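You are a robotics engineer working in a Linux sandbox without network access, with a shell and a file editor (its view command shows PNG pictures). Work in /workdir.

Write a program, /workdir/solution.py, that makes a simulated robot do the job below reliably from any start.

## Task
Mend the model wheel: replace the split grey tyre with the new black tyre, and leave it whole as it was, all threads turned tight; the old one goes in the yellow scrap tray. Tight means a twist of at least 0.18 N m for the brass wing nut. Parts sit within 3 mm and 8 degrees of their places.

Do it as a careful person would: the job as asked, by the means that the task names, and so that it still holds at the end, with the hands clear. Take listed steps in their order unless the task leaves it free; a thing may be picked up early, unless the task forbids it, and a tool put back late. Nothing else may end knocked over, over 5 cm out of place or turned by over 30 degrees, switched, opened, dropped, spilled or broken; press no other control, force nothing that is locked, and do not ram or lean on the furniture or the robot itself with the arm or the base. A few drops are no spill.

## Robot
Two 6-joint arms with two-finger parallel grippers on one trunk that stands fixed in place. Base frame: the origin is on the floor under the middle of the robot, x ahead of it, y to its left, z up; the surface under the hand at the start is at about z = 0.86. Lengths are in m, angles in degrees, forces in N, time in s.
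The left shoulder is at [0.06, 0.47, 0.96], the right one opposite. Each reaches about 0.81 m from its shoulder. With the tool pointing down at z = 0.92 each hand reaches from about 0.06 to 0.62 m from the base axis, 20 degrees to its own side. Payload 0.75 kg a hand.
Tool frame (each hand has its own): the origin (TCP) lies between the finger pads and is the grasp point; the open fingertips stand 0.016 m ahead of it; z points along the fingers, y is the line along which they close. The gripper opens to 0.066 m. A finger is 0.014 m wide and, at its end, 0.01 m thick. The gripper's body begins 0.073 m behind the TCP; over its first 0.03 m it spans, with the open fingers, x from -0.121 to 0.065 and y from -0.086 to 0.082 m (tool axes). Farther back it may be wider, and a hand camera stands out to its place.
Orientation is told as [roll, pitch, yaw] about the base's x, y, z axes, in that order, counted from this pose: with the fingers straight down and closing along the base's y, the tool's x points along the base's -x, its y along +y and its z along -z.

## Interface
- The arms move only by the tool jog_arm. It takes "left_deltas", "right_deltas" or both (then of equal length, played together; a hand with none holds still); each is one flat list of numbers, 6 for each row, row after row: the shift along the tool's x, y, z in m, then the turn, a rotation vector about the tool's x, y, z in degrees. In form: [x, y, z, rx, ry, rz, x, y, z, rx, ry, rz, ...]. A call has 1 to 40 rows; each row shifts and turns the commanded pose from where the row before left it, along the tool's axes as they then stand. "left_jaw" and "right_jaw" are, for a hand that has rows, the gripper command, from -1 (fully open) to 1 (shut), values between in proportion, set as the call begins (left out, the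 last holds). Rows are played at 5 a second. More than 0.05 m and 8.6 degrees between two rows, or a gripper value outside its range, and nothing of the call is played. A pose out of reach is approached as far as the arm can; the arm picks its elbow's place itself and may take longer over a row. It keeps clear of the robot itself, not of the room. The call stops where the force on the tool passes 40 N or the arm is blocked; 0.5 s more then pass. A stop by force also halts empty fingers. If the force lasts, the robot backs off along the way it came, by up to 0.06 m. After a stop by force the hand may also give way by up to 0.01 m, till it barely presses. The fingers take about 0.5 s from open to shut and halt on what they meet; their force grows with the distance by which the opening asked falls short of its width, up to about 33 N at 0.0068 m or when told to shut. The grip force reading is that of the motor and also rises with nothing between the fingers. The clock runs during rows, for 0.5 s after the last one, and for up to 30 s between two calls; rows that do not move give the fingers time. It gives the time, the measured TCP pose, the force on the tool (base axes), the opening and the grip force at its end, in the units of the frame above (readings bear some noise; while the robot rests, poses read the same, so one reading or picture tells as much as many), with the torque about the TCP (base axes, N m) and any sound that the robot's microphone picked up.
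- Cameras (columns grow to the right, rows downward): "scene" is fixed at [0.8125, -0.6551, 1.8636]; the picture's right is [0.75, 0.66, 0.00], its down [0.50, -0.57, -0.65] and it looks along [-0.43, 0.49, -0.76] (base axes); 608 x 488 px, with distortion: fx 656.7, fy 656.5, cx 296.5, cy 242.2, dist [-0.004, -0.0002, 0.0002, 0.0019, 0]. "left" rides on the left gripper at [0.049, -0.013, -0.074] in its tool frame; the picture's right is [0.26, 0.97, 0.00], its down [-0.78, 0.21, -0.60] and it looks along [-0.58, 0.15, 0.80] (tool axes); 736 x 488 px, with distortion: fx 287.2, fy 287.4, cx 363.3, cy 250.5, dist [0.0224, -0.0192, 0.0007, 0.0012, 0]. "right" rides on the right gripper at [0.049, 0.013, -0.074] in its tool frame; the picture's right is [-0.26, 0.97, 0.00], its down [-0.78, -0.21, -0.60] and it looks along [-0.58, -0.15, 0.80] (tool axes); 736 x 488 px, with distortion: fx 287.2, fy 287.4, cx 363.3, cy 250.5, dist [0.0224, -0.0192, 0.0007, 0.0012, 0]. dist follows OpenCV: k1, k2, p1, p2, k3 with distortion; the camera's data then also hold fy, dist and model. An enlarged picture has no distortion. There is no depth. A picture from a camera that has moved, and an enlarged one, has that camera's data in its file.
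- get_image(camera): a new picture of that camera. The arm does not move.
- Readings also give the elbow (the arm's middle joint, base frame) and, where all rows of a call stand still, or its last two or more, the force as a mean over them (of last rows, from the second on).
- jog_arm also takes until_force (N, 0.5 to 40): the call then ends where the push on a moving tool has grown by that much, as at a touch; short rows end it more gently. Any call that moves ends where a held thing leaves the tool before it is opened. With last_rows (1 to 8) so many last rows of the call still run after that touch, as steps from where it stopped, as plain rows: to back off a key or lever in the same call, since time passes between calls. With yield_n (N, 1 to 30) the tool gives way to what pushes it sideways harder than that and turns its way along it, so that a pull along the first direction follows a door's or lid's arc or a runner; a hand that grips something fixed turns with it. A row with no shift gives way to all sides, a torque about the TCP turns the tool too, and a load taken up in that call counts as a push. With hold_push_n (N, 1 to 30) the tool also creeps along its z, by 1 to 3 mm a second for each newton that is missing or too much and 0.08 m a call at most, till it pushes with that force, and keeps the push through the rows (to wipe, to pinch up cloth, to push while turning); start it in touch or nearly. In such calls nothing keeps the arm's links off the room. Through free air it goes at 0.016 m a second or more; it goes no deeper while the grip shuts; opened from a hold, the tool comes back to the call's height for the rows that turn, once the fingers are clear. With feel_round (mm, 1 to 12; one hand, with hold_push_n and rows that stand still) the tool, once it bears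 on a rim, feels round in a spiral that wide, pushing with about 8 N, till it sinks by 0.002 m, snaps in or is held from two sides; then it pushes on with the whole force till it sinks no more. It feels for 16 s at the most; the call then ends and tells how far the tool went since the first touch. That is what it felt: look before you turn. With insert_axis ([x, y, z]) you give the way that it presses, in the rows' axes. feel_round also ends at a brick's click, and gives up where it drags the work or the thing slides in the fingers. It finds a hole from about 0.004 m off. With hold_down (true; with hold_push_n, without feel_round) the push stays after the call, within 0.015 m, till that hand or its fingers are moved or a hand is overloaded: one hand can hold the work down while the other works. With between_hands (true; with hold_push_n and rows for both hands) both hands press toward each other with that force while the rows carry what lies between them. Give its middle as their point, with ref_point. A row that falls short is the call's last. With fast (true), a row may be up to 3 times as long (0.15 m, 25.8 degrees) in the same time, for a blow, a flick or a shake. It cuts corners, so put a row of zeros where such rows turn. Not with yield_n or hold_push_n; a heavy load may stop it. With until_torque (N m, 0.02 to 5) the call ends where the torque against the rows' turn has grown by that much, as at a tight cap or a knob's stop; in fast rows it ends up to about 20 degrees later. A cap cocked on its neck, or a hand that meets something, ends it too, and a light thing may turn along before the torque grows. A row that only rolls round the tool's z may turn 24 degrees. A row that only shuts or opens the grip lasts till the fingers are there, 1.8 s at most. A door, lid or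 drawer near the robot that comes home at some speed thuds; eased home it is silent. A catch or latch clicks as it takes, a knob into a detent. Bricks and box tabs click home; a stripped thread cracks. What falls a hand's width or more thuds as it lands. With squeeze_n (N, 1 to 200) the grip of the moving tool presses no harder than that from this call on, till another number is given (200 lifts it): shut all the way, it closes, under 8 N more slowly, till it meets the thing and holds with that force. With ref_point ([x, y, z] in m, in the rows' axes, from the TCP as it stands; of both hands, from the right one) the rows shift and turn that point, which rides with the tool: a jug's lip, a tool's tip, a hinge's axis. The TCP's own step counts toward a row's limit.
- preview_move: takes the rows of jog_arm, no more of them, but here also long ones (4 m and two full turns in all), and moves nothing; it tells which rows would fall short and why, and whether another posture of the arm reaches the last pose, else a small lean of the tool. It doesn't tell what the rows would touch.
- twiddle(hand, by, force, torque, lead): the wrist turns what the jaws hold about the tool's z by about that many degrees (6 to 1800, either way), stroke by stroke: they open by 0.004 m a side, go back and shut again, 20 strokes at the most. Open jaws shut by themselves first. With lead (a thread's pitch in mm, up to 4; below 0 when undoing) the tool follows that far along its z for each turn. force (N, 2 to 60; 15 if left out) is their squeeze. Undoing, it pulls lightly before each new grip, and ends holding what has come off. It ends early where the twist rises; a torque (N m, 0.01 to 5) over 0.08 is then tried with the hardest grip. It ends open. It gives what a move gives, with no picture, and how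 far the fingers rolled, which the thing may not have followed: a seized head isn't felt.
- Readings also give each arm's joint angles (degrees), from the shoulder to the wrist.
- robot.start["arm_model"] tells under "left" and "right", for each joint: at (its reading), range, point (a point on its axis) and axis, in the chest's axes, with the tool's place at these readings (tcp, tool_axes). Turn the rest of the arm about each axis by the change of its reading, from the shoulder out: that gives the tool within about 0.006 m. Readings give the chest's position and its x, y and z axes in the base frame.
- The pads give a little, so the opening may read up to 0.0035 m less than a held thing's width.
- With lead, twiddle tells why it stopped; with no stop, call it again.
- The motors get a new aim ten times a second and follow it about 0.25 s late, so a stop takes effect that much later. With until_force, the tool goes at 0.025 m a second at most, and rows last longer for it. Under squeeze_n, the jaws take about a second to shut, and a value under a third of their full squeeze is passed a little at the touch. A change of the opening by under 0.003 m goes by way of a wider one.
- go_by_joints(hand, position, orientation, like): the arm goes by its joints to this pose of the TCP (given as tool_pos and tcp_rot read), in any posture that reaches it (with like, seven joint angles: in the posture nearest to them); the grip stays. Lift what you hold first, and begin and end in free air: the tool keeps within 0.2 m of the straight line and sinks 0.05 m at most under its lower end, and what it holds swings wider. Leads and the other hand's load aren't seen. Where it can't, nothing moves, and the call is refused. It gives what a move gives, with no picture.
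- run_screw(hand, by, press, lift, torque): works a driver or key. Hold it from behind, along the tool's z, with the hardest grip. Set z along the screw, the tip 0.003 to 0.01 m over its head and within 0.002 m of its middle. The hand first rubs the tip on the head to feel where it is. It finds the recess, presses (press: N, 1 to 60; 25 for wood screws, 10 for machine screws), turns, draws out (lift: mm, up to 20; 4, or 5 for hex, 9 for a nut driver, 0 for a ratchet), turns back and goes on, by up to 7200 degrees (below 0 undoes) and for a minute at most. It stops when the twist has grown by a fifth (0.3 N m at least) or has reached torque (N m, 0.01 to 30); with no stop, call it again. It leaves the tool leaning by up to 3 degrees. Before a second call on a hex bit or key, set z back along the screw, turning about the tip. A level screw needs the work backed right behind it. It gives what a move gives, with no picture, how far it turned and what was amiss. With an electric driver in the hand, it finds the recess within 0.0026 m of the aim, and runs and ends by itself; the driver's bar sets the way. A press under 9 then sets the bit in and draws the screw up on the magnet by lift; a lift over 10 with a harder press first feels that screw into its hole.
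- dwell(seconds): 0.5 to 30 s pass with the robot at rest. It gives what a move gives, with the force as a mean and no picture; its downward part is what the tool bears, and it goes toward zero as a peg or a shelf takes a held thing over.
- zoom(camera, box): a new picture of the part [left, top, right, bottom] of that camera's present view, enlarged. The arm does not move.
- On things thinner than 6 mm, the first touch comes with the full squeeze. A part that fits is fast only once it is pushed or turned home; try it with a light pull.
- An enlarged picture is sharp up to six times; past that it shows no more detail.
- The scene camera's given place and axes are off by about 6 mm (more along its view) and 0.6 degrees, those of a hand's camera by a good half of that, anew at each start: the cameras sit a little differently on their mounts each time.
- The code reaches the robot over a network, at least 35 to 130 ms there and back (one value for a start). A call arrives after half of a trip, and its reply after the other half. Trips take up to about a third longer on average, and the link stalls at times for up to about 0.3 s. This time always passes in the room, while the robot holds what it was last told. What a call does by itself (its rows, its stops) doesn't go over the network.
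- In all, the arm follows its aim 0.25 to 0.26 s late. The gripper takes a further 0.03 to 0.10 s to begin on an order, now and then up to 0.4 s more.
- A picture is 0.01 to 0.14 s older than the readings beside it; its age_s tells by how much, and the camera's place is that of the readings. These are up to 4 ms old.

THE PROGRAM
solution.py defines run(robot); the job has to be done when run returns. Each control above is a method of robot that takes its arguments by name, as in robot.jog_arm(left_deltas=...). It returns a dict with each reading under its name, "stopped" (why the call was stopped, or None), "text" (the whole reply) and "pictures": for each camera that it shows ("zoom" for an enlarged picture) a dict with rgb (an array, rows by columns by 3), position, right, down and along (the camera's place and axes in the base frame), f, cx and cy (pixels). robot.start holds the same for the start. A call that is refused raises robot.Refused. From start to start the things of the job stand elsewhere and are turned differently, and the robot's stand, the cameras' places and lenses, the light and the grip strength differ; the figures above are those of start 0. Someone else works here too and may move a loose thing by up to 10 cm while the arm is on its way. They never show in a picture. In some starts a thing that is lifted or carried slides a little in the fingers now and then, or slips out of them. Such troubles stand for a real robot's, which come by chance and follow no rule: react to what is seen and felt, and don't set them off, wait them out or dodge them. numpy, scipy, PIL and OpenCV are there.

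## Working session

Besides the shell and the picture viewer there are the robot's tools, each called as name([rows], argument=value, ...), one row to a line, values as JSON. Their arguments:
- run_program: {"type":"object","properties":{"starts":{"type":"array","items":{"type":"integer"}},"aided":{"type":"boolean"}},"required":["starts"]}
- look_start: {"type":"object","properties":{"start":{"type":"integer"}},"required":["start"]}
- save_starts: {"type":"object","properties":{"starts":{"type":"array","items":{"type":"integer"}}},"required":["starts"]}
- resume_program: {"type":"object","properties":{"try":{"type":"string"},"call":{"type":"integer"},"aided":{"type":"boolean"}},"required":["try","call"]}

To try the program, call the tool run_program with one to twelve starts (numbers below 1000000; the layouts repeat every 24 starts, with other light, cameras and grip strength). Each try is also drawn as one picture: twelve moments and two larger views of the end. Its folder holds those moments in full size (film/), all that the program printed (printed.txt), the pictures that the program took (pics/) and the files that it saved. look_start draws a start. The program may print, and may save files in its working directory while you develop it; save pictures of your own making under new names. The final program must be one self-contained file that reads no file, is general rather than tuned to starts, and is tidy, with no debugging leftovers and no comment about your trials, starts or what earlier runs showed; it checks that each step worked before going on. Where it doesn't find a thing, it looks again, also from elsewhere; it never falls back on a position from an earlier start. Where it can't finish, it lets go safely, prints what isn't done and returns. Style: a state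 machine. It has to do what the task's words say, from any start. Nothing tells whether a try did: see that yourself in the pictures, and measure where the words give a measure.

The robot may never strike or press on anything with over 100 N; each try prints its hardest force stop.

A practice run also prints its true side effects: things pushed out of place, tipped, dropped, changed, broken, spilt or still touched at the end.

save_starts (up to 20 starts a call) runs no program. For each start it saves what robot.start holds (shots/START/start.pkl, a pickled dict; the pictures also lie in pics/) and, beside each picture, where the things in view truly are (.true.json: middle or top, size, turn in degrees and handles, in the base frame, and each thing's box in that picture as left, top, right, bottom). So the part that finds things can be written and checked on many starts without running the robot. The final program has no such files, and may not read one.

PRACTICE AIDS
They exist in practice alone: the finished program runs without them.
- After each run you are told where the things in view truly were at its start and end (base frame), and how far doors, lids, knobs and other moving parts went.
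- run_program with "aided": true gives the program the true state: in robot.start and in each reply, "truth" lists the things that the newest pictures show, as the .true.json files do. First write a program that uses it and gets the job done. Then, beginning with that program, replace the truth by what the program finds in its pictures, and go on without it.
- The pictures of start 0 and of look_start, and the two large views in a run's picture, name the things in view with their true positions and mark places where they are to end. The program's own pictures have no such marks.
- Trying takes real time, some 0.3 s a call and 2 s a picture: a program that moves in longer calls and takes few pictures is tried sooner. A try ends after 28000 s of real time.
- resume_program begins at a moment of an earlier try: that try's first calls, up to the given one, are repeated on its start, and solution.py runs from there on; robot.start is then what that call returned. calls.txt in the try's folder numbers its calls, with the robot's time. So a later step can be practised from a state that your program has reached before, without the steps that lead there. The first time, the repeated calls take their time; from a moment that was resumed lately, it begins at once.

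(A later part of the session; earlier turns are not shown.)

```bash
cd /workdir && cat src/b_vision.py
```

```text
class Pose:
    """Where a part is: the middle of its foot, and its axes."""

    def __init__(self, place, axes=np.eye(3)):
        self.place, self.axes = np.asarray(place, float), axes

    def __mul__(self, other):
        return Pose(self.carry(other.place), self.axes @ other.axes)

    def inverse(self):
        return Pose(-self.axes.T @ self.place, self.axes.T)

    def carry(self, points):
        return self.place + np.asarray(points) @ self.axes.T

    @property
    def tilt(self):
        return angle_between(self.axes[:, 2], UP)

    @property
    def yaw(self):
        return bearing(self.axes[:, 0])


class View:
    """An undistorted picture with the pose of its camera; white is how that camera shows the table."""

    def __init__(self, picture, white, arm=None):
        self.rgb, self.arm = picture['rgb'], arm
        self.f, self.middle = picture['f'], np.array([picture['cx'], picture['cy']])
        self.size = np.array(self.rgb.shape[1::-1])
        self.place = np.array(picture['position'])
        self.axes = np.c_[picture['right'], picture['down'], picture['along']]
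        if arm:
            self.reading = arm.now()
            self.correct()
        self.white = white * np.clip(white_of(self.rgb)[1] / white[1], 0.8, 1.1)
        self.colour = (cv2.GaussianBlur(self.rgb.astype(np.float32), (0, 0), 0.7) + 2) / self.white.astype(np.float32)
        self.tone = cv2.GaussianBlur(np.log(self.colour + 0.1), (0, 0), 0.8)

    def correct(self, error=None):
        error = self.arm.error if error is None else error
        self.tool = Pose(*self.arm.pose(self.reading, error))
        self.place = self.tool.carry(self.arm.lens_place + error[9:12])
        self.axes = self.tool.axes @ turn(error[12:15]) @ self.arm.lens_axes

    def project(self, points):
        seen = (np.asarray(points) - self.place) @ self.axes
        return self.middle + self.f * seen[..., :2] / np.maximum(seen[..., 2:], 1e-3)

    def on_level(self, pixels, z):
        pixels = np.asarray(pixels, float)
        rays = np.concatenate([(pixels - self.middle) / self.f, np.ones(pixels.shape[:-1] + (1,))], axis=-1) @ self.axes.T
        return self.place + rays * (z - self.place[2]) / rays[..., 2:]

    def scale(self, point):
        """Pixels to a metre at this point."""
        return self.f / max((point - self.place) @ self.axes[:, 2], 0.02)

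    def shows(self, pixels):
        return np.all((pixels > 2) & (pixels < self.size - 3), axis=-1)

    @cached_property
    def masks(self):
        r, g, b = self.colour.transpose(2, 0, 1)
        light, dim = np.maximum(np.maximum(r, g), b), np.minimum(np.minimum(r, g), b)
        plain = light < 1.6 * dim
        bluish = plain & (g < 0.95) & (b > 1.07 * r)
        return {'red': (r > 1.55 * b) & (r > 1.7 * g),
                'yellow': (b < 0.66 * g) & (r < 1.7 * g),
                'black': plain & (g < 0.53),
                'grey': bluish & (g > 0.42),
                'rubber': bluish | plain & (g < 0.39),
                'silver': plain & (light > 0.3),
                'table': (light > 0.55) & (light < 1.2 * dim)}

    @cached_property
    def slopes(self):
        return [cv2.Sobel(self.tone, cv2.CV_32F, *way, scale=1 / 8) for way in ((1, 0), (0, 1))]

    @cached_property
    def edge_maps(self):
        """At half size, for eight directions: how clearly the colour steps across that direction."""
        small = cv2.resize(self.tone, None, fx=0.5, fy=0.5, interpolation=cv2.INTER_AREA)
        dx, dy = (cv2.Sobel(small, cv2.CV_32F, *way, scale=1 / 8) for way in ((1, 0), (0, 1)))
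        steps = [np.linalg.norm(dx * np.cos(angle) + dy * np.sin(angle), axis=2) for angle in np.arange(8) * np.pi / 8]
        clear = [np.maximum(steps[k] - 1.5 * steps[k - 4], 0).astype(np.float32) for k in range(8)]
        return [cv2.GaussianBlur(c / (c + 0.04), (0, 0), 0.8) for c in clear]


class Shape:
    """A part made of tubes round its z axis and of convex slabs, with the edges that show on it; given in mm."""

    def __init__(self, colour, tubes, circles, slabs=(), faces=(), symmetry=0):
        self.colour, self.symmetry = colour, symmetry
        self.tubes = np.array(tubes) / 1000
        self.slabs = [ConvexHull(np.vstack(slab) / 1000).equations for slab in slabs]
        curves = [self.circle(*circle) for circle in circles]
        for slab in slabs:
            curves += [self.line(side[k - 1], side[k]) for side in slab for k in range(len(side))]
            curves += [self.line(*pair) for pair in zip(*slab)]
        self.points, self.tangents = (np.vstack(column) for column in zip(*curves))
        self.skin = np.vstack([self.circle(*face)[0] for face in faces])
        self.middle = UP * self.points[:, 2].max() / 2
        self.radius = np.linalg.norm(self.points - self.middle, axis=1).max()

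    @staticmethod
    def circle(radius, z, x=0, y=0):
        ways = np.array([along(angle) for angle in np.linspace(0, 360, int(12 + 2 * radius), endpoint=False)])
        return (ways * radius + [x, y, z]) / 1000, np.cross(UP, ways)

    @staticmethod
    def line(start, end):
        way = np.subtract(end, start)
        count = int(np.ceil(np.sqrt(np.linalg.norm(way))) + 1)
        return (start + np.outer((np.arange(count) + 0.5) / count, way)) / 1000, np.tile(way / np.linalg.norm(way), (count, 1))

    def hides(self, points, eye):
        ways = (eye - points) / np.linalg.norm(eye - points, axis=1)[:, None]
        probes = points[:, None] + ways[:, None] * (0.0006 * np.arange(1, 28) ** 1.4)[:, None]
        r, z, margin = np.hypot(probes[..., 0], probes[..., 1]), probes[..., 2], 0.0002
        inside = np.zeros(r.shape, bool)
        for bore, outer, low, high in self.tubes:
            inside |= (r > bore + margin) & (r < outer - margin) & (z > low + margin) & (z < high - margin)
        for planes in self.slabs:
            inside |= (probes @ planes[:, :3].T + planes[:, 3]).max(axis=-1) < -margin
        return inside.any(axis=1)

    def outline(self, view, pose):
        """The edge points in sight, their pixels, and the directions across the edges there."""
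        pixels = view.project(pose.carry(self.points))
        ways = view.project(pose.carry(self.points + 1e-4 * self.tangents)) - pixels
        normals = ways[:, ::-1] * [1, -1] / (np.linalg.norm(ways, axis=1)[:, None] + 1e-9)
        seen = view.shows(pixels) & ~self.hides(self.points, pose.inverse().carry(view.place))
        return self.points[seen], pixels[seen], normals[seen]

    def skin_pixels(self, view, pose):
        pixels = view.project(pose.carry(self.skin))
        return pixels[view.shows(pixels) & ~self.hides(self.skin, pose.inverse().carry(view.place))]


def wing(side):
    profile = [(6.5, 2.6), (14.2, 6.3), (17, 12.2), (16.2, 16.8), (10.5, 16.8), (6.5, 10)]
    return [[(side * x, y, z) for x, z in profile] for y in (-1.5, 1.5)]


NUT = Shape('yellow', [(3.5, 7, 0, 10)], [(6.9, 0.2), (6.9, 10), (3.7, 0.2), (3.7, 10)], [wing(1), wing(-1)],
            [(5.3, 0), (5.3, 10), (7, 7), (1, 17, 13.5), (1, 17, -13.5)], symmetry=180)
RING = Shape('red', [(3.7, 21, 0, 8)], [(20.9, 0.2), (20.9, 7.7), (3.8, 0.2), (3.8, 7.8)], faces=[(13, 0), (13, 8)])
TYRE = Shape('rubber', [(15.4, 27, 1, 23), (16.3, 26, 0, 24)],
             [(15.4, 23), (15.4, 1), (16.3, 23.8), (16.3, 0.2), (28.9, 22.6), (28.9, 1.4)], faces=[(22, 24), (22, 0)])
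RIM = Shape('silver', [(-1, 21, 0, 4), (-1, 15, 4, 26.5), (-1, 13.5, 26, 28), (-1, 3, 27, 42)],
            [(21, 0), (21, 4), (15, 4), (15, 26.5), (13.5, 28), (3, 28), (2.25, 43)], faces=[(18, 4), (9, 28)])
WHEEL = Shape('red', [(-1, 29, 34, 58), (-1, 21, 57, 66), (3.5, 7, 65, 76)],
              [(20.9, 58.2), (20.9, 65.7), (6.9, 76), (3.7, 76)] + [(3.5, 7, x, y) for x in (-27, 27) for y in (-27, 27)],
              faces=[(13, 66)], symmetry=90)


def sample(image, pixels):
    pixels = pixels.astype(np.float32)
    return cv2.remap(image, pixels[..., 0], pixels[..., 1], cv2.INTER_LINEAR, borderMode=cv2.BORDER_REPLICATE)


def edges_near(view, shape, pose, reach):
    """For each edge point in sight: the clearest edge of the picture within reach across it."""
    points, pixels, normals = shape.outline(view, pose)
    if not len(points):
        return points, pixels, normals, np.zeros(0)
    width = max(2.0, reach * view.scale(pose.place))
    offsets = np.arange(-int(width) - 2, int(width) + 3)
    dx, dy = (sample(slope, pixels[:, None] + offsets[:, None] * normals[:, None]) for slope in view.slopes)
    nx, ny = normals.T[..., None, None]
    step = np.linalg.norm(dx * nx + dy * ny, axis=2)
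    clear = np.maximum(step - 1.5 * np.linalg.norm(dy * nx - dx * ny, axis=2), 0)[:, 1:-1]
    peak = (step[:, 1:-1] >= step[:, :-2]) & (step[:, 1:-1] > step[:, 2:])
    worth = peak * clear / (clear + 0.025) * np.exp(-(offsets[1:-1] / width) ** 2)
    rows, best = np.arange(len(points)), worth.argmax(axis=1)
    before, top, after = (step[rows, best + k] for k in range(3))
    found = offsets[best + 1] + np.clip((after - before) / (2 * (2 * top - before - after) + 1e-9), -0.5, 0.5)
    return points, pixels + found[:, None] * normals, normals, worth[rows, best]


def tinted(view, shape, pose, colour):
    """From 0.2 to 1: how much of the part's faces shows this colour."""
    skin = shape.skin_pixels(view, pose).astype(int)
    return min(1.0, 0.2 + view.masks[colour][skin[:, 1], skin[:, 0]].sum() / max(len(skin), 5))


def likeness(views, shape, pose):
    """From 0 to 1: how well the pictures bear out a part at this pose, by edges of all directions and by colour."""
    marks = []
    for view in views:
        _, _, normals, worth = edges_near(view, shape, pose, 0.0004)
        spread = np.linalg.eigvalsh(normals.T @ (normals * worth[:, None]))[0] / (worth.sum() + 1e-9)
        framed = view.shows(view.project(pose.carry(shape.points))).mean()
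        marks.append(worth.sum() / max(len(worth), 30) * np.clip(spread / 0.15, 0, 1) * min(1.0, framed / 0.8)
                     * tinted(view, shape, pose, shape.colour))
    return float(np.mean(marks))


def slide(view, shape, pose, reach):
    """The best shift of the part's outline over the picture: its mark and its pixels."""
    _, pixels, normals = shape.outline(view, pose)
    skin = shape.skin_pixels(view, pose)
    if len(pixels) < 20 or not len(skin):
        return 0.0, np.zeros(2)
    span = int(min(reach * view.scale(pose.place) / 2, 120)) + 1
    painted = cv2.resize(view.masks[shape.colour].astype(np.float32), None, fx=0.5, fy=0.5, interpolation=cv2.INTER_AREA)
    maps = [np.pad(m, span) for m in view.edge_maps + [painted]]

    def mean_over(spots, layers):
        return sum(maps[k][v:v + 2 * span + 1, u:u + 2 * span + 1] for (u, v), k in zip((spots / 2).astype(int), layers)) / len(spots)

    directions = np.round(np.arctan2(normals[:, 1], normals[:, 0]) * 8 / np.pi).astype(int) % 8
    marks = mean_over(pixels, directions) * np.minimum(1.0, 0.2 + mean_over(skin, [8] * len(skin)))
    v, u = np.unravel_index(marks.argmax(), marks.shape)
    return float(marks[v, u]), 2.0 * np.array([u - span, v - span])


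def solve(misses, start, rounds=4):
    """Gauss-Newton with a unit prior; misses gives pixel misses and their weights, and far ones count less."""
    x = start.copy()
    for _ in range(rounds):
        miss, weight = misses(x)
        jacobian = np.array([misses(x + 1e-3 * step)[0] - miss for step in np.eye(len(x))]).T / 1e-3
        weight = weight / (1 + (miss / max(1.0, 2 * np.sqrt(np.average(np.minimum(miss ** 2, 100), weights=weight + 1e-9)) / 2)) ** 2)
        x -= np.linalg.solve(jacobian.T @ (jacobian * weight[:, None]) + np.eye(len(x)), jacobian.T @ (miss * weight) + x)
    return x


def refine(views, shape, pose, slack, frame=np.eye(3), reaches=(0.002, 0.0012, 0.0007, 0.0005)):
    """Fit the pose to the edges; slack is the doubt along (mm) and about (degrees) the frame's axes."""
    doubt, middle = np.r_[np.array(slack[:3]) / 1000, np.radians(slack[3:])], pose.carry(shape.middle)

    def moved(x):
        axes = turn(frame @ (x * doubt)[3:]) @ pose.axes
        return Pose(middle + frame @ (x * doubt)[:3] - axes @ shape.middle, axes)

    def misses(x):
        now = moved(x)
        miss = [((view.project(now.carry(hit[0])) - hit[1]) * hit[2]).sum(axis=1) for view, hit in zip(views, hits)]
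        return np.concatenate(miss), 0.5 * np.concatenate([hit[3] for hit in hits])

    x = np.zeros(6)
    for reach in reaches:
        hits = [edges_near(view, shape, moved(x), reach) for view in views]
        if sum(len(hit[0]) for hit in hits):
            x = solve(misses, x, 2)
    return moved(x)


def match(views, shape, guesses, reach, slack, frame=np.eye(3), keep=3):
    """The pose that fits best, found from these guesses within reach of them, and its likeness."""
    view, ranked = views[0], []
    for guess in guesses:
        mark, shift = slide(view, shape, guess, reach)
        middle = guess.carry(shape.middle)
        ranked.append((mark, Pose(guess.place + view.on_level(view.project(middle) + shift, middle[2]) - middle, guess.axes)))
    starts = [pose for _, pose in sorted(ranked, key=lambda entry: -entry[0])[:keep]]
    best = max((refine(views, shape, pose, slack, frame) for pose in starts), key=lambda pose: likeness(views, shape, pose))
    best = refine(views, shape, best, slack, frame, (0.001, 0.0007, 0.0005))
    record(views, shape, best)  #D
    return best, likeness(views, shape, best)


def right_side_out(view, pose):
    """The ring's pose, turned over if its twelve bolt heads show that it lies the other way up."""
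    eye = pose.inverse().carry(view.place) - RING.middle
    angles = np.arange(96) * 3.75
    circle = 0.0175 * np.array([along(angle) for angle in angles]) + RING.middle + 0.0045 * np.sign(eye[2]) * UP
    red = sample(view.masks['red'].astype(np.float32), view.project(pose.carry(circle))[None])[0]
    heads = abs(red @ np.exp(12j * np.radians(angles))) / len(red)
    wrong = heads < 0.07 and red.mean() > 0.8 if eye[2] > 0 else heads > 0.13
    return pose * Pose(2 * RING.middle, np.diag([1.0, -1.0, -1.0])) if wrong and abs(eye[2]) > 0.3 * np.linalg.norm(eye) else pose


def tip_corners(view):
    return view.tool.carry([[0.0083, side * view.reading.gap / 2, 0.016] for side in (-1, 1)])


def find_tips(views):
    """The pixels of the fingertips' corners, from pictures of one box with different backgrounds."""
    view = views[0]
    light = np.max([v.colour.max(axis=2) for v in views], axis=0)
    dark = cv2.morphologyEx((light < 0.62).astype(np.uint8), cv2.MORPH_OPEN, np.ones((2, 2), np.uint8))
    labels = cv2.connectedComponents(dark, connectivity=4)[1]
    found = []
    for side, corner in zip((-1, 1), tip_corners(view)):
        shifts = np.array([[0, 0, 0], [1, 0, 0], [0, -side, 0], [-2, 2 * side, -14]]) / 1000
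        pixel, ahead, inward, body = view.project(corner + shifts @ view.tool.axes.T)
        way = sum((end - pixel) / np.linalg.norm(end - pixel) for end in (ahead, inward))
        u, v = np.clip(body, 0, view.size - 1).astype(int)
        spots = np.argwhere((labels == labels[v, u]) & (dark > 0))[:, ::-1]
        spots = spots[np.linalg.norm(spots - pixel, axis=1) < 0.016 * view.scale(corner)]
        if not len(spots):
            return None
        found.append(spots[np.argsort(spots @ way)[-3:]].mean(axis=0))
    return np.array(found)


def adjust(arm, views, hits, pose, tips=None):
    """Find the arm's errors from the edges, in several pictures, of a part at this pose."""
    doubt = np.r_[np.radians([1.0, 1.0, 1.0, 3, 3, 2.5]), 0.012, 0.012, 0.003, [0.004] * 3, np.radians([0.4] * 3)]

    def misses(x):
        miss, weight = [], []
        for view, (points, pixels, normals, worth) in zip(views, hits):
            view.correct(x * doubt)
            miss.append(((view.project(pose.carry(points)) - pixels) * normals).sum(axis=1))
            weight.append(0.5 * worth)
        if tips is not None:
            miss.append((views[0].project(tip_corners(views[0])) - tips).ravel() / 5)
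            weight.append(np.full(4, 100.0))
        return np.concatenate(miss), np.concatenate(weight)

    arm.error = solve(misses, arm.error / doubt, 5) * doubt
    for view in views:
        view.correct()


class Chart:
    """The table round a place, seen from straight above."""
    CELL = 0.002

    def __init__(self, centre, reach):
        self.corner = np.asarray(centre[:2]) - reach
        steps = np.arange(int(2 * reach / self.CELL)) * self.CELL
        self.places = self.corner + np.stack(np.meshgrid(steps, steps, indexing='ij'), axis=-1)

    def painted(self, view, colour, z):
        pixels = view.project(np.dstack([self.places, np.full(self.places.shape[:2], z)]))
        return sample(view.masks[colour].astype(np.float32), pixels) * view.shows(pixels)

    def disc(self, radius):
        count = int(radius / self.CELL)
        inside = np.hypot(*np.mgrid[-count:count + 1, -count:count + 1]) <= radius / self.CELL
        return inside.astype(np.float32)

    def patches(self, view, colour, z, radius, count=4):
        """The likeliest places of a patch of this colour and size, with their marks."""
        painted = self.painted(view, colour, z)
        discs = [self.disc(size) for size in (radius, 1.35 * radius, 1.35 * radius + 0.012)]
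        inner, near, outer = (cv2.filter2D(painted, -1, disc, borderType=cv2.BORDER_CONSTANT) for disc in discs)
        marks = inner / discs[0].sum() - 1.5 * (outer - near) / (discs[2].sum() - discs[1].sum())
        found = []
        for _ in range(count):
            cell = np.unravel_index(marks.argmax(), marks.shape)
            found.append((at(self.places[cell], z), float(marks[cell])))
            marks[np.linalg.norm(self.places - self.places[cell], axis=-1) < 1.35 * radius + 0.01] = -1
        return found

    def square(self, views, colour, z, side):
        """The pose of a square patch of this colour on the table, and how much of it shows."""
        signs = np.clip(sum(self.painted(view, colour, z) - self.painted(view, 'table', z) for view in views), -1, 1)
        count = int(0.72 * side / self.CELL)
        grid, found = np.mgrid[-count:count + 1, -count:count + 1].transpose(1, 2, 0) * self.CELL, []
        for yaw in range(0, 90, 5):
            inside = (np.abs(grid @ spin(yaw)[:2, :2]).max(axis=-1) < side / 2).astype(np.float32)
            marks = cv2.filter2D(signs, -1, inside / inside.sum(), borderType=cv2.BORDER_CONSTANT)
            found.append((Pose(at(self.places[marks > marks.max() - 0.02].mean(axis=0), TABLE), spin(yaw)), marks.max()))
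        return max(found, key=lambda entry: entry[1])

    def survey(self, views, ignore=None):
        """Note how much bare table lies round each cell; ignore is the middle and radius of a part."""
        bare = np.max([self.painted(view, 'table', TABLE) for view in views], axis=0) > 0.5
        if ignore:
            bare |= np.linalg.norm(self.places - ignore[0][:2], axis=-1) < ignore[1]
        bare = cv2.morphologyEx(bare.astype(np.uint8), cv2.MORPH_CLOSE, np.ones((3, 3), np.uint8))
        self.room = cv2.distanceTransform(np.pad(bare, 1), cv2.DIST_L2, 5)[1:-1, 1:-1] * self.CELL
        return self

    def room_at(self, places):
        cells = np.clip((np.asarray(places)[..., :2] - self.corner) / self.CELL, 0, len(self.room) - 1).astype(int)
        return self.room[cells[..., 0], cells[..., 1]]
```

```bash
cd /workdir && sed -n 1,420p src/c_job.py
```

```text
Grasp = namedtuple('Grasp', 'place axes opening width on_table', defaults=[False])
LEANS = range(-28, 41, 4)
FINGER_GRID = np.array(list(product((-1, 0, 1), (-1, 1), (0, 1), np.arange(8) * 0.01))).T
GRIPPER_BODY = np.array([point for xs, half, z in (((-0.03, 0.03), 0.086, -0.07), ((0.04, 0.065), 0.03, -0.063), ((-0.121, -0.06), 0.025, -0.1))
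                         for point in product(np.linspace(*xs, 5), np.linspace(-half, half, int(half / 0.006) + 1), [z])])


def fingers(place, axes, gap):
    """Points on the fingers, which grow wider and thicker from their tips up."""
    x, y, outer, back = FINGER_GRID
    return place + np.c_[x * (0.007 + 0.38 * back), y * (gap / 2 + outer * (0.010 + 0.3 * back)), 0.016 - back] @ axes.T


def over_floor(place, axes, floor):
    """This place of the tool, raised as far as it takes to keep the fingertips over a level."""
    return place + UP * max(0.0, floor - fingers(place, axes, 0.0)[:, 2].min())


def clears_table(place, axes):
    """Whether the gripper's body stays off the table at this pose."""
    corners = np.array(list(product((-0.121, 0.065), (-0.086, 0.086), [-0.073])))
    return place[2] + (corners @ axes[2]).min() > TABLE + 0.006


def solid(points):
    """The planes that bound these points and all that is under them."""
    return ConvexHull(np.vstack([points, points * [1, 1, 0] + 0.8 * UP])).equations


class Part:
    """A loose thing. The fingers open to `opening` for it and close on `width`, at `handle` over its foot.

    Its foot meets the axle at the height `entry` and is home at `seat`; `lies` are the other ways in which it can rest.
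    `tint` is the colour that tells it from a part of the same shape.
    """

    def __init__(self, name, shape, width, opening, handle, entry, seat, lies, tint=None):
        self.name, self.shape, self.width, self.opening, self.tint = name, shape, width, opening, tint
        self.handle, self.entry, self.seat = handle, entry, seat
        self.lies = [turn([np.radians(tilt), 0, 0]) @ spin(roll) for tilt, roll in lies]
        self.height = 2 * shape.middle[2]
        self.radius = np.hypot(*shape.points[:, :2].T).max()
        self.pose, self.last_place, self.doubt = None, None, 0.0

    def lowest(self, pose):
        return pose.carry(self.shape.points)[:, 2].min()

    def rests(self, place, levels, awkward=False):
        """The poses in which it may lie at a place."""
        ways = [spin(yaw) for yaw in range(0, self.shape.symmetry or 1, 10)]
        ways += [spin(yaw) @ lie for lie in self.lies * awkward for yaw in range(0, 360, 15)]
        return [Pose(at(place - axes @ self.shape.middle, level - self.lowest(Pose(np.zeros(3), axes))), axes)
                for axes in ways for level in levels]

    def near(self, pose):
        """The poses to try round one in which it should be."""
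        yaws = range(-30, 31, 10) if self.shape.symmetry else [0]
        return [Pose(pose.place + rise * UP, spin(yaw) @ pose.axes) for yaw in yaws for rise in (0, -0.003, 0.003)]

    def square_grasps(self):
        """The ways to close the fingers on its handle, each with the angle at which it would then sit askew."""
        pose = self.pose
        if self.shape is NUT and 45 < pose.tilt < 150:
            yield from self.wing_tip_grasps()
            return
        if self.shape is NUT:
            yaws = pose.yaw + np.array([0, 180])
        else:
            yaws = bearing(pose.axes[:, 2]) + np.array([0, 180]) if 8 < pose.tilt < 172 else range(0, 360, 15)
        handle = pose.carry(UP * (self.handle if pose.tilt < 90 else self.height - self.handle))
        for yaw, lean in product(yaws, LEANS):
            axes = pointing_down(yaw, lean)
            place = over_floor(handle - 0.010 * axes[:, 2], axes, max(TABLE, self.lowest(pose)) + 0.0015)
            yield Grasp(place, axes, self.opening, self.width), angle_between(pose.axes[:, 2], -axes[:, 2]) + 0.2 * abs(lean)

    def wing_tip_grasps(self):
        """A wing nut on its side is taken by its wing tips, with the finger at the lower wing sliding on the table."""
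        pose = self.pose
        wings = pose.axes[:, 0]
        for yaw in pose.yaw + np.array([-90, 90]):
            axes = turn(0.2 * wings[2] * np.cross(wings, UP)) @ pointing_down(yaw)
            place = over_floor(at(pose.carry(0.0135 * UP), TABLE), axes, max(TABLE, self.lowest(pose)))
            yield Grasp(place, axes, 0.046, 0.033, True), 30 * (axes[:, 0] @ pose.axes[:, 2] > 0)

    def loose_grasps(self):
        """Any ways to close the fingers on it; they only serve to move it into the open."""
        middle, points = self.pose.carry(self.shape.middle), self.pose.carry(self.shape.points)
        low, high = max(TABLE, points[:, 2].min()), points[:, 2].max()
        for yaw, lean, floor in product(range(0, 360, 15), LEANS, [low] + [PLATE] * bool(low < PLATE < high - 0.004)):
            axes = pointing_down(yaw, lean)
            span = 2 * np.abs((points - middle) @ axes[:, 1]).max()
            if span < 0.061:
                place = over_floor(middle - 0.010 * axes[:, 2], axes, floor + 0.0015)
                yield Grasp(place, axes, min(0.066, span + 0.012), None), 0.3 * abs(lean) + 2000 * (floor - low)


class Job:
    TRAVEL = 0.985
    CLEAR = 0.948
    TIGHT = 0.33
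    BLOCKED = 1000

    def __init__(self, robot):
        self.link = Link(robot)
        self.arms = [Arm(self.link, side, robot.start) for side in ('left', 'right')]
        first = robot.start['pictures']['scene']['rgb']
        self.scene_size, self.scene_white = np.array(first.shape[1::-1]), white_of(first)
        propped = [(tilt, 0) for tilt in (12, 24, 40, 56, 72, 90)]
        fallen = [(22, 0), (22, 90), (65, 0), (90, 19), (90, -19), (108, 0), (128, 0), (180, 0)]
        self.nut = Part('wing nut', NUT, 0.014, 0.040, 0.009, 0.933, 0.926, fallen)
        self.ring = Part('bead ring', RING, 0.042, 0.051, 0.0075, 0.933, 0.918, propped)
        self.old_tyre = Part('grey tyre', TYRE, 0.058, 0.066, 0.012, 0.918, 0.894, propped, 'grey')
        self.new_tyre = Part('black tyre', TYRE, 0.058, 0.066, 0.012, 0.918, 0.894, propped, 'black')
        self.rim = Part('rim', RIM, 0.030, 0.050, 0.021, 0.897, 0.890, propped)
        self.parts = self.nut, self.ring, self.old_tyre, self.new_tyre, self.rim
        self.main = self.busy = self.axle = self.stand = self.tray = self.overview = None
        self.part = self.held = self.width = None
        self.calibrated, self.binned, self.refitted, self.tight = [], False, False, False

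    # Seeing

    def scene(self, point=None, radius=None):
        """A picture from the fixed camera: all of its view, or the ball round a point."""
        size = self.scene_size
        half, middle = size / 2, size / 2
        if point is not None:
            half = half * np.clip(2 * radius * self.overview.scale(point) / size[1], 1 / 6, 1)
            middle = np.clip(self.overview.project(point), half, size - half)
        box = [int(round(v)) for v in np.r_[middle - half, middle + half]]
        view = View(self.link.call('zoom', camera='scene', box=box)['pictures']['zoom'], self.scene_white)
        if point is None:
            self.overview = view
        return view

    def close_up(self, arm, part, pose, margin):
        """A picture of a part's place, from this hand or, with none, from the fixed camera."""
        middle, radius = pose.carry(part.shape.middle), part.shape.radius + margin
        return arm.look(arm.box_round(ball(middle, radius))) if arm else self.scene(middle, radius)

    def spot(self, arm, part, reach=0.012):
        """Look closely at a part that should be lying about where it was last known to be."""
        self.part = part
        view = self.close_up(arm, part, part.pose, reach)
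        pose, mark = match([view], part.shape, part.near(part.pose), reach, [3, 3, 3, 3, 3, 8])
        if mark < 0.35:
            other = self.search(view, part, part.pose.carry(part.shape.middle), [max(TABLE, part.lowest(part.pose))])
            pose, mark = other if other[1] > 0.4 else (pose, mark)
        part.pose = pose
        part.doubt = part.doubt + 0.07 if mark < 0.3 else 0.0
        if part.doubt:
            raise Mishap(f'the {part.name} is not as it should be')
        if part is self.ring:
            part.pose = right_side_out(view, part.pose)

    def in_tray(self, place, reach=0.06):
        return self.tray is not None and np.abs(self.tray.inverse().carry(place)[:2]).max() < reach

    def leads(self, part, afar):
        """Where a lost part may be: the camera that shows it, the place and the levels. Goes on to other viewpoints."""
        chart, floors = Chart(self.axle, 0.34), [TABLE, TABLE + 0.006]

        def patches(eye):
            if eye is None:
                self.park(self.busy)
            view = eye.look() if eye else self.scene()
            marked = chart.patches(view, part.shape.colour, TABLE + part.height / 2, part.radius / 2 + part.width / 4, 8)
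            places = [place for place, mark in marked if mark > 0.12]
            return sorted(places, key=lambda place: part is self.nut and self.in_tray(place, 0.075))[:4]

        def from_above(place):
            arm = min(self.calibrated or self.arms, key=lambda arm: apart(place, arm.shoulder))
            place_of_hand = at(place - 0.02 * along(arm.azimuth(place)), 1.02)
            if arm.swing_for(place_of_hand, FINGERS_DOWN) < 30:
                self.travel(arm, place_of_hand)
                yield arm, place, floors

        def from_over_the_axle(roll):
            yaw = self.main.azimuth(self.axle) + roll
            self.travel(self.main, at(self.axle - 0.02 * along(yaw), 1.0), pointing_down(yaw))
            yield self.main, self.axle, np.arange(min(part.seat, 0.918), part.entry + 0.003, 0.004)
            yield from ((self.main, place, floors) for place in patches(self.main))

        if afar:
            yield from [(None, self.tray.place, [TABLE + 0.004])] if self.binned else []
            yield from ((None, place, floors) for place in patches(None))
        elif part.last_place is not None and apart(part.last_place, self.axle) > 0.04:
            yield from from_above(part.last_place)
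        yield from from_over_the_axle(0)
        places = patches(None)
        yield from ((None, place, floors) for place in places)
        for place in places:
            yield from from_above(place)
        for roll in (120, -120):
            yield from from_over_the_axle(roll)
        for corner in product((-0.025, 0.025), (-0.025, 0.025), [0]) if self.tray else []:
            yield from from_above(self.tray.carry(corner))

    def trust(self, view, part, pose):
        """What a match is worth: the tyres differ only in tint, and the yellow tray's edges mimic the brass nut."""
        if part.tint:
            others = [tyre.pose for tyre in (self.old_tyre, self.new_tyre) if tyre is not part and tyre.pose]
            if any(np.linalg.norm(pose.place - other.place) < 0.015 for other in others):
                return 0.0
            return tinted(view, part.shape, pose, part.tint) if pose.tilt < 20 else 1.0
        return 0.7 if part is self.nut and self.in_tray(pose.place, 0.075) else 1.0

    def search(self, view, part, place, levels):
        """The likeliest pose of a part that lies in any way near a place, and its mark."""
        pose, mark = match([view], part.shape, part.rests(place, levels, True), 0.025, [3, 3, 3, 4, 4, 8], keep=8)
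        return pose, mark * self.trust(view, part, pose)

    def locate(self, part, afar=False):
        """The pose of a part. If that isn't known, it is looked for: first where it last was, or first from afar."""
        self.part, found, best = part, part.pose, 0.3
        for eye, place, levels in self.leads(part, afar) if found is None else []:
            pose, mark = self.search(self.close_up(eye, part, Pose(at(place, np.mean(levels))), 0.03), part, place, levels)
            if mark > best:
                sink = 0.0 if eye else part.lowest(pose) - TABLE - 0.004 * self.in_tray(pose.place)
                found, best = Pose(pose.place - sink * UP, pose.axes), mark
            if best > 0.38 + part.doubt:
                break
        if found is None:
            raise Mishap(f'the {part.name} is not to be found')
        part.pose = found
        return found

    def see_tray(self, views):
        self.tray, mark = Chart(self.axle, 0.34).square(views, 'yellow', TABLE + 0.018, 0.12)
        note('tray', rel(self.tray.place), self.tray.yaw, mark, true_of('tray') and rel(true_of('tray')['centre'] + DBG['off']))  #D
        if mark < 0.25:
            self.tray = None
            raise Mishap('the scrap tray is not to be seen')

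    def on_axle(self, part):
        pose = self.locate(part)
        return apart(pose.place, self.axle) < 0.04 and part.lowest(pose) > 0.88

    def seated(self, part):
        pose = self.locate(part)
        return apart(pose.place, self.axle) < 0.004 and abs(pose.place[2] - part.seat) < 0.003 and pose.tilt < 5

    def check_grip(self, arm):
        if not -0.006 < arm.now().gap - self.width < 0.002:
            raise Mishap(f'the {self.part.name} is not well in the hand')

    def in_hand(self, arm):
        """See how the part sits in the fingers; the angle between its axis and theirs."""
        self.check_grip(arm)
        view = self.close_up(arm, self.part, Pose(*arm.pose()) * self.held, 0.008)
        guesses = [view.tool * Pose([0, 0, dz], turn([0, np.radians(pitch), 0])) * self.held
                   for dz in (0, -0.003, 0.003, 0.006) for pitch in (0, -8, 8, -16, 16)]
        pose, mark = match([view], self.part.shape, guesses, 0.008, [3, 1, 3, 3, 6, 10], view.tool.axes)
        if mark < 0.25:
            raise Mishap(f'the {self.part.name} is not seen in the hand')
        self.held = view.tool.inverse() * pose
        note('held', self.part.name, self.held.place * 1000, np.degrees(self.held.axes[:2, 2]), self.held.yaw)  #D
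        return angle_between(self.held.axes[:, 2], -UP)

    def ground(self, part):
        """What is round about, but for this part: a chart of the bare table, and the solids that are known."""
        ignore = None if self.held else (part.pose.carry(part.shape.middle), part.radius + 0.008)
        chart = Chart(self.axle, 0.34).survey([self.scene(), self.busy.look()], ignore)
        square = np.array(list(product((-1, 1), (-1, 1), [0])))
        things = [self.stand.carry(square * half + (top - TABLE) * UP) for half, top in ((0.036, PLATE), (0.009, 0.897))]
        things += [other.pose.carry(other.shape.points[::3]) for other in self.parts if other.pose and other is not part]
        if self.tray:
            wall = square * [0.002, 0.06, 0] + [0.059, 0, 0.024]
            things += [self.tray.carry(wall @ spin(side).T) for side in range(0, 360, 90)]
        support = TABLE if self.held else part.lowest(part.pose) + 0.004
        return chart, [solid(points) for points in things if points[:, 2].max() > support]

    # Moving

    @staticmethod
    def rise(arm, height):
        for _ in range(4):
            place, axes = arm.pose()
            if place[2] > height - 0.006:
                break
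            arm.move(*arm.reachable(at(place, height + 0.004), axes), step=0.02)

    def park(self, arm):
        self.rise(arm, 1.04)
        arm.move(np.array([0.30, 0.42 * arm.outward, 1.10]), pointing_down(0))

    def travel(self, arm, place, axes=None):
        """Go to a pose by way of a height that clears the wheel, with the other arm out of the way."""
        if self.busy not in (None, arm):
            self.park(self.busy)
        self.busy = arm
        axes = pointing_down(arm.azimuth(place)) if axes is None else axes
        here, here_axes = arm.pose()
        if apart(here, place) > 0.02 or angle_between(axes[:, 1], here_axes[:, 1]) > 20:
            self.rise(arm, self.TRAVEL)
            arm.move(*arm.reachable(at(place, max(place[2], self.TRAVEL + 0.004)), axes), step=0.025)
        arm.move(*arm.reachable(place, axes), step=0.02)

    def clear_over(self, top, height, by_wheel):
        """The place this high over a thing's top; it clears the tray, and next to the wheel it is no lower than the given level."""
        return at(top, max(top[2] + height, 0.92 * self.in_tray(top, 0.1), by_wheel * (apart(top, self.axle) < 0.1)))

    def calibrate(self, arm, shape, pose, coarse=None):
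        """Learn how far the hand and its camera are from where they are read, by rolling the hand over a part."""
        coarse, coarse_pose = coarse or (shape, pose)
        top = pose.carry(2 * shape.middle)
        hover, views, hits, box = self.clear_over(top, 0.045, 0.975), [], [], None
        arm.error = np.zeros(15)
        self.travel(arm, hover + 0.035 * UP)
        for roll in (0, 90, -90, -165):
            for _ in range(2):
                arm.move(*arm.reachable(hover, pointing_down(arm.azimuth(hover) + roll)))
            if box is None:
                tips = Pose(*arm.pose()).carry([[0.01, side * 0.04, 0.016] for side in (-1, 1)])
                box = arm.box_round(np.vstack([ball(top - 0.02 * UP, 0.055), tips]))
            view = arm.look(box)
            guesses = [Pose(coarse_pose.place + rise * UP, coarse_pose.axes) for rise in np.arange(-3, 4) * 0.004]
            seen, mark = match([view], coarse, guesses, 0.035, [4, 4, 8, 5, 5, 0.1])
            if mark > 0.25:
                views.append(view)
                hits.append(edges_near(view, coarse, seen, 0.0005))
                adjust(arm, views, hits, coarse_pose)
        tips = find_tips(views) if len(views) > 2 else None
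        if tips is not None:
            adjust(arm, views, hits, coarse_pose, tips)
            for reach in (0.002, 0.001, 0.0005):
                adjust(arm, views, [edges_near(view, shape, pose, reach) for view in views], pose, tips)
            note('cal', np.degrees(arm.error[:6]), arm.error[6:12] * 1000, np.degrees(arm.error[12:]), likeness(views, shape, pose))  #D
            [record([view], shape, pose) for view in views]  #D
        if tips is None or likeness(views, shape, pose) < 0.3:
            arm.error = np.zeros(15)
            raise Mishap('the hand cannot be set true')
        self.calibrated.append(arm)

    # Handling

    def awkwardness(self, arm, place, axes, gaps, ground):
        """What speaks against this pose of the hand, in degrees of lean: crowded fingers and a strained wrist."""
        chart, solids = ground
        points = np.vstack([fingers(place, axes, gap) for gap in gaps] + [place + GRIPPER_BODY @ axes.T])
        points = points[points[:, 2] < 0.955]
        clear = min([(points @ planes[:, :3].T + planes[:, 3]).max(axis=1).min() for planes in solids], default=1.0)
        room = (chart.room_at(points) + 10 * np.maximum(points[:, 2] - 0.885, 0)).min()
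        roll, bend = abs(wrap(yaw_of(axes) - arm.azimuth(place))), arm.bend(place, axes)
        return (self.BLOCKED * (clear < 0.001) + 3000 * max(0, 0.008 - clear) + 2000 * max(0, 0.012 - room)
                + roll / 20 + 100 * (roll > 160) + 3 * max(0, 25 - bend, bend - 110))

    def best_grasp(self, part, ground, costs, like=None):
        """The arm and the grasp that take this part best; costs holds the arms to choose from, with what speaks against each."""
        for grasps in (part.square_grasps, part.loose_grasps):
            options = [(cost + costs[arm] + self.awkwardness(arm, grasp.place, grasp.axes, (grasp.opening, grasp.width or part.width), ground)
                        + (0 if like is None else 20 * np.linalg.norm(rotvec_of(grasp.axes @ like.T))), arm, grasp)
                       for grasp, cost in grasps() for arm in costs
                       if clears_table(grasp.place, grasp.axes) and arm.slack(*arm.above(grasp.place, grasp.axes, 0.03)) > -0.003]
            cost, arm, grasp = min(options, key=lambda option: option[0], default=(self.BLOCKED, None, None))
            if cost < self.BLOCKED:
                note('grasp', part.name, arm.side, grasps.__name__, 'roll', wrap(yaw_of(grasp.axes) - arm.azimuth(part.pose.place)), 'lean', np.degrees(-(spin(-arm.azimuth(grasp.place)) @ grasp.axes)[:2, 2]), 'cost', cost)  #D
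                return arm, grasp
        raise Mishap(f'no hand can get at the {part.name}')

    def set_true(self, arm, near):
        """Calibrate the second arm on a round part that lies flat, as near to this place as may be."""
        flat = [part for part in (self.ring, self.old_tyre, self.new_tyre)
                if part.pose and part.pose.tilt < 8 and (part is self.ring or not self.on_axle(part))]
        if not flat:
            raise Mishap('there is nothing to set the hand true by')
        self.part = min(flat, key=lambda part: apart(part.pose.place, near) + apart(part.pose.place, arm.shoulder))
        self.calibrate(arm, self.part.shape, self.part.pose)

    def go_over(self, arm, part, grasp, facing=False):
        """Hover over a grasp, clear of the part, or so that the fingers face it; tells how high."""
        height = self.clear_over(at(grasp.place, part.pose.carry(part.shape.points)[:, 2].max()), 0.030, 0.955)[2] - grasp.place[2]
        back = 0.6 * facing * height * at(grasp.axes[:, 2], 0.0)
        self.travel(arm, *arm.above(grasp.place - back, grasp.axes, height))
        return height

    def take(self, part, takers):
        """Go over a part, look at it, close the fingers on it and lift it clear; the arm, and whether its grasp is square."""
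        arms = [self.main] if self.on_axle(part) else self.arms
        ground = self.ground(part)
        arm, grasp = self.best_grasp(part, ground, {arm: 0 if arm in takers else 30 if arm in self.calibrated else 55 for arm in arms})
        if arm not in self.calibrated:
            self.set_true(arm, grasp.place)
        arm.open_to(0.066, 1)
        for _ in range(3):
            self.go_over(arm, part, grasp, facing=True)
            self.spot(arm, part, 0.02)
            before, grasp = grasp, self.best_grasp(part, ground, {arm: 0}, grasp.axes)[1]
            if angle_between(before.axes[:, 2], grasp.axes[:, 2]) < 10:
                break
        height = self.go_over(arm, part, grasp)
        arm.open_to(grasp.opening, 1)
        arm.approach(grasp.place, grasp.axes, height)
        if arm.creep(grasp.place + 0.003 * UP * grasp.on_table, slack=0.002) > 0.004:
            raise Mishap(f'the fingers do not get down to the {part.name}')
        arm.centre(grasp.place, 0.0008)
        if grasp.on_table:
            arm.creep(grasp.place - 0.008 * UP, slack=0.0015, step=0.002, ease=0)
        if grasp.width is None:
            part.pose = Pose(at(part.pose.carry(part.shape.middle), part.lowest(part.pose)))
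        self.shut(arm, part, grasp.width)
        self.lift(arm)
        return arm, grasp.width is not None

    def shut(self, arm, part, width):
        arm.open_to(0, 5)
        self.part, self.width = part, width or arm.now().gap
        self.check_grip(arm)
        self.held = Pose(*arm.pose()).inverse() * part.pose

    def carried(self, arm):
        return Pose(*arm.pose()) * self.held

    def lift(self, arm):
        """Raise the held part: straight up the axle, or first out from under the wheel."""
        pose, (place, axes) = self.carried(arm), arm.pose()
        middle = pose.carry(self.part.shape.middle)
        overhung = self.part.radius + 0.034 - apart(middle, self.axle)
        if apart(pose.place, self.axle) < 0.015:
```

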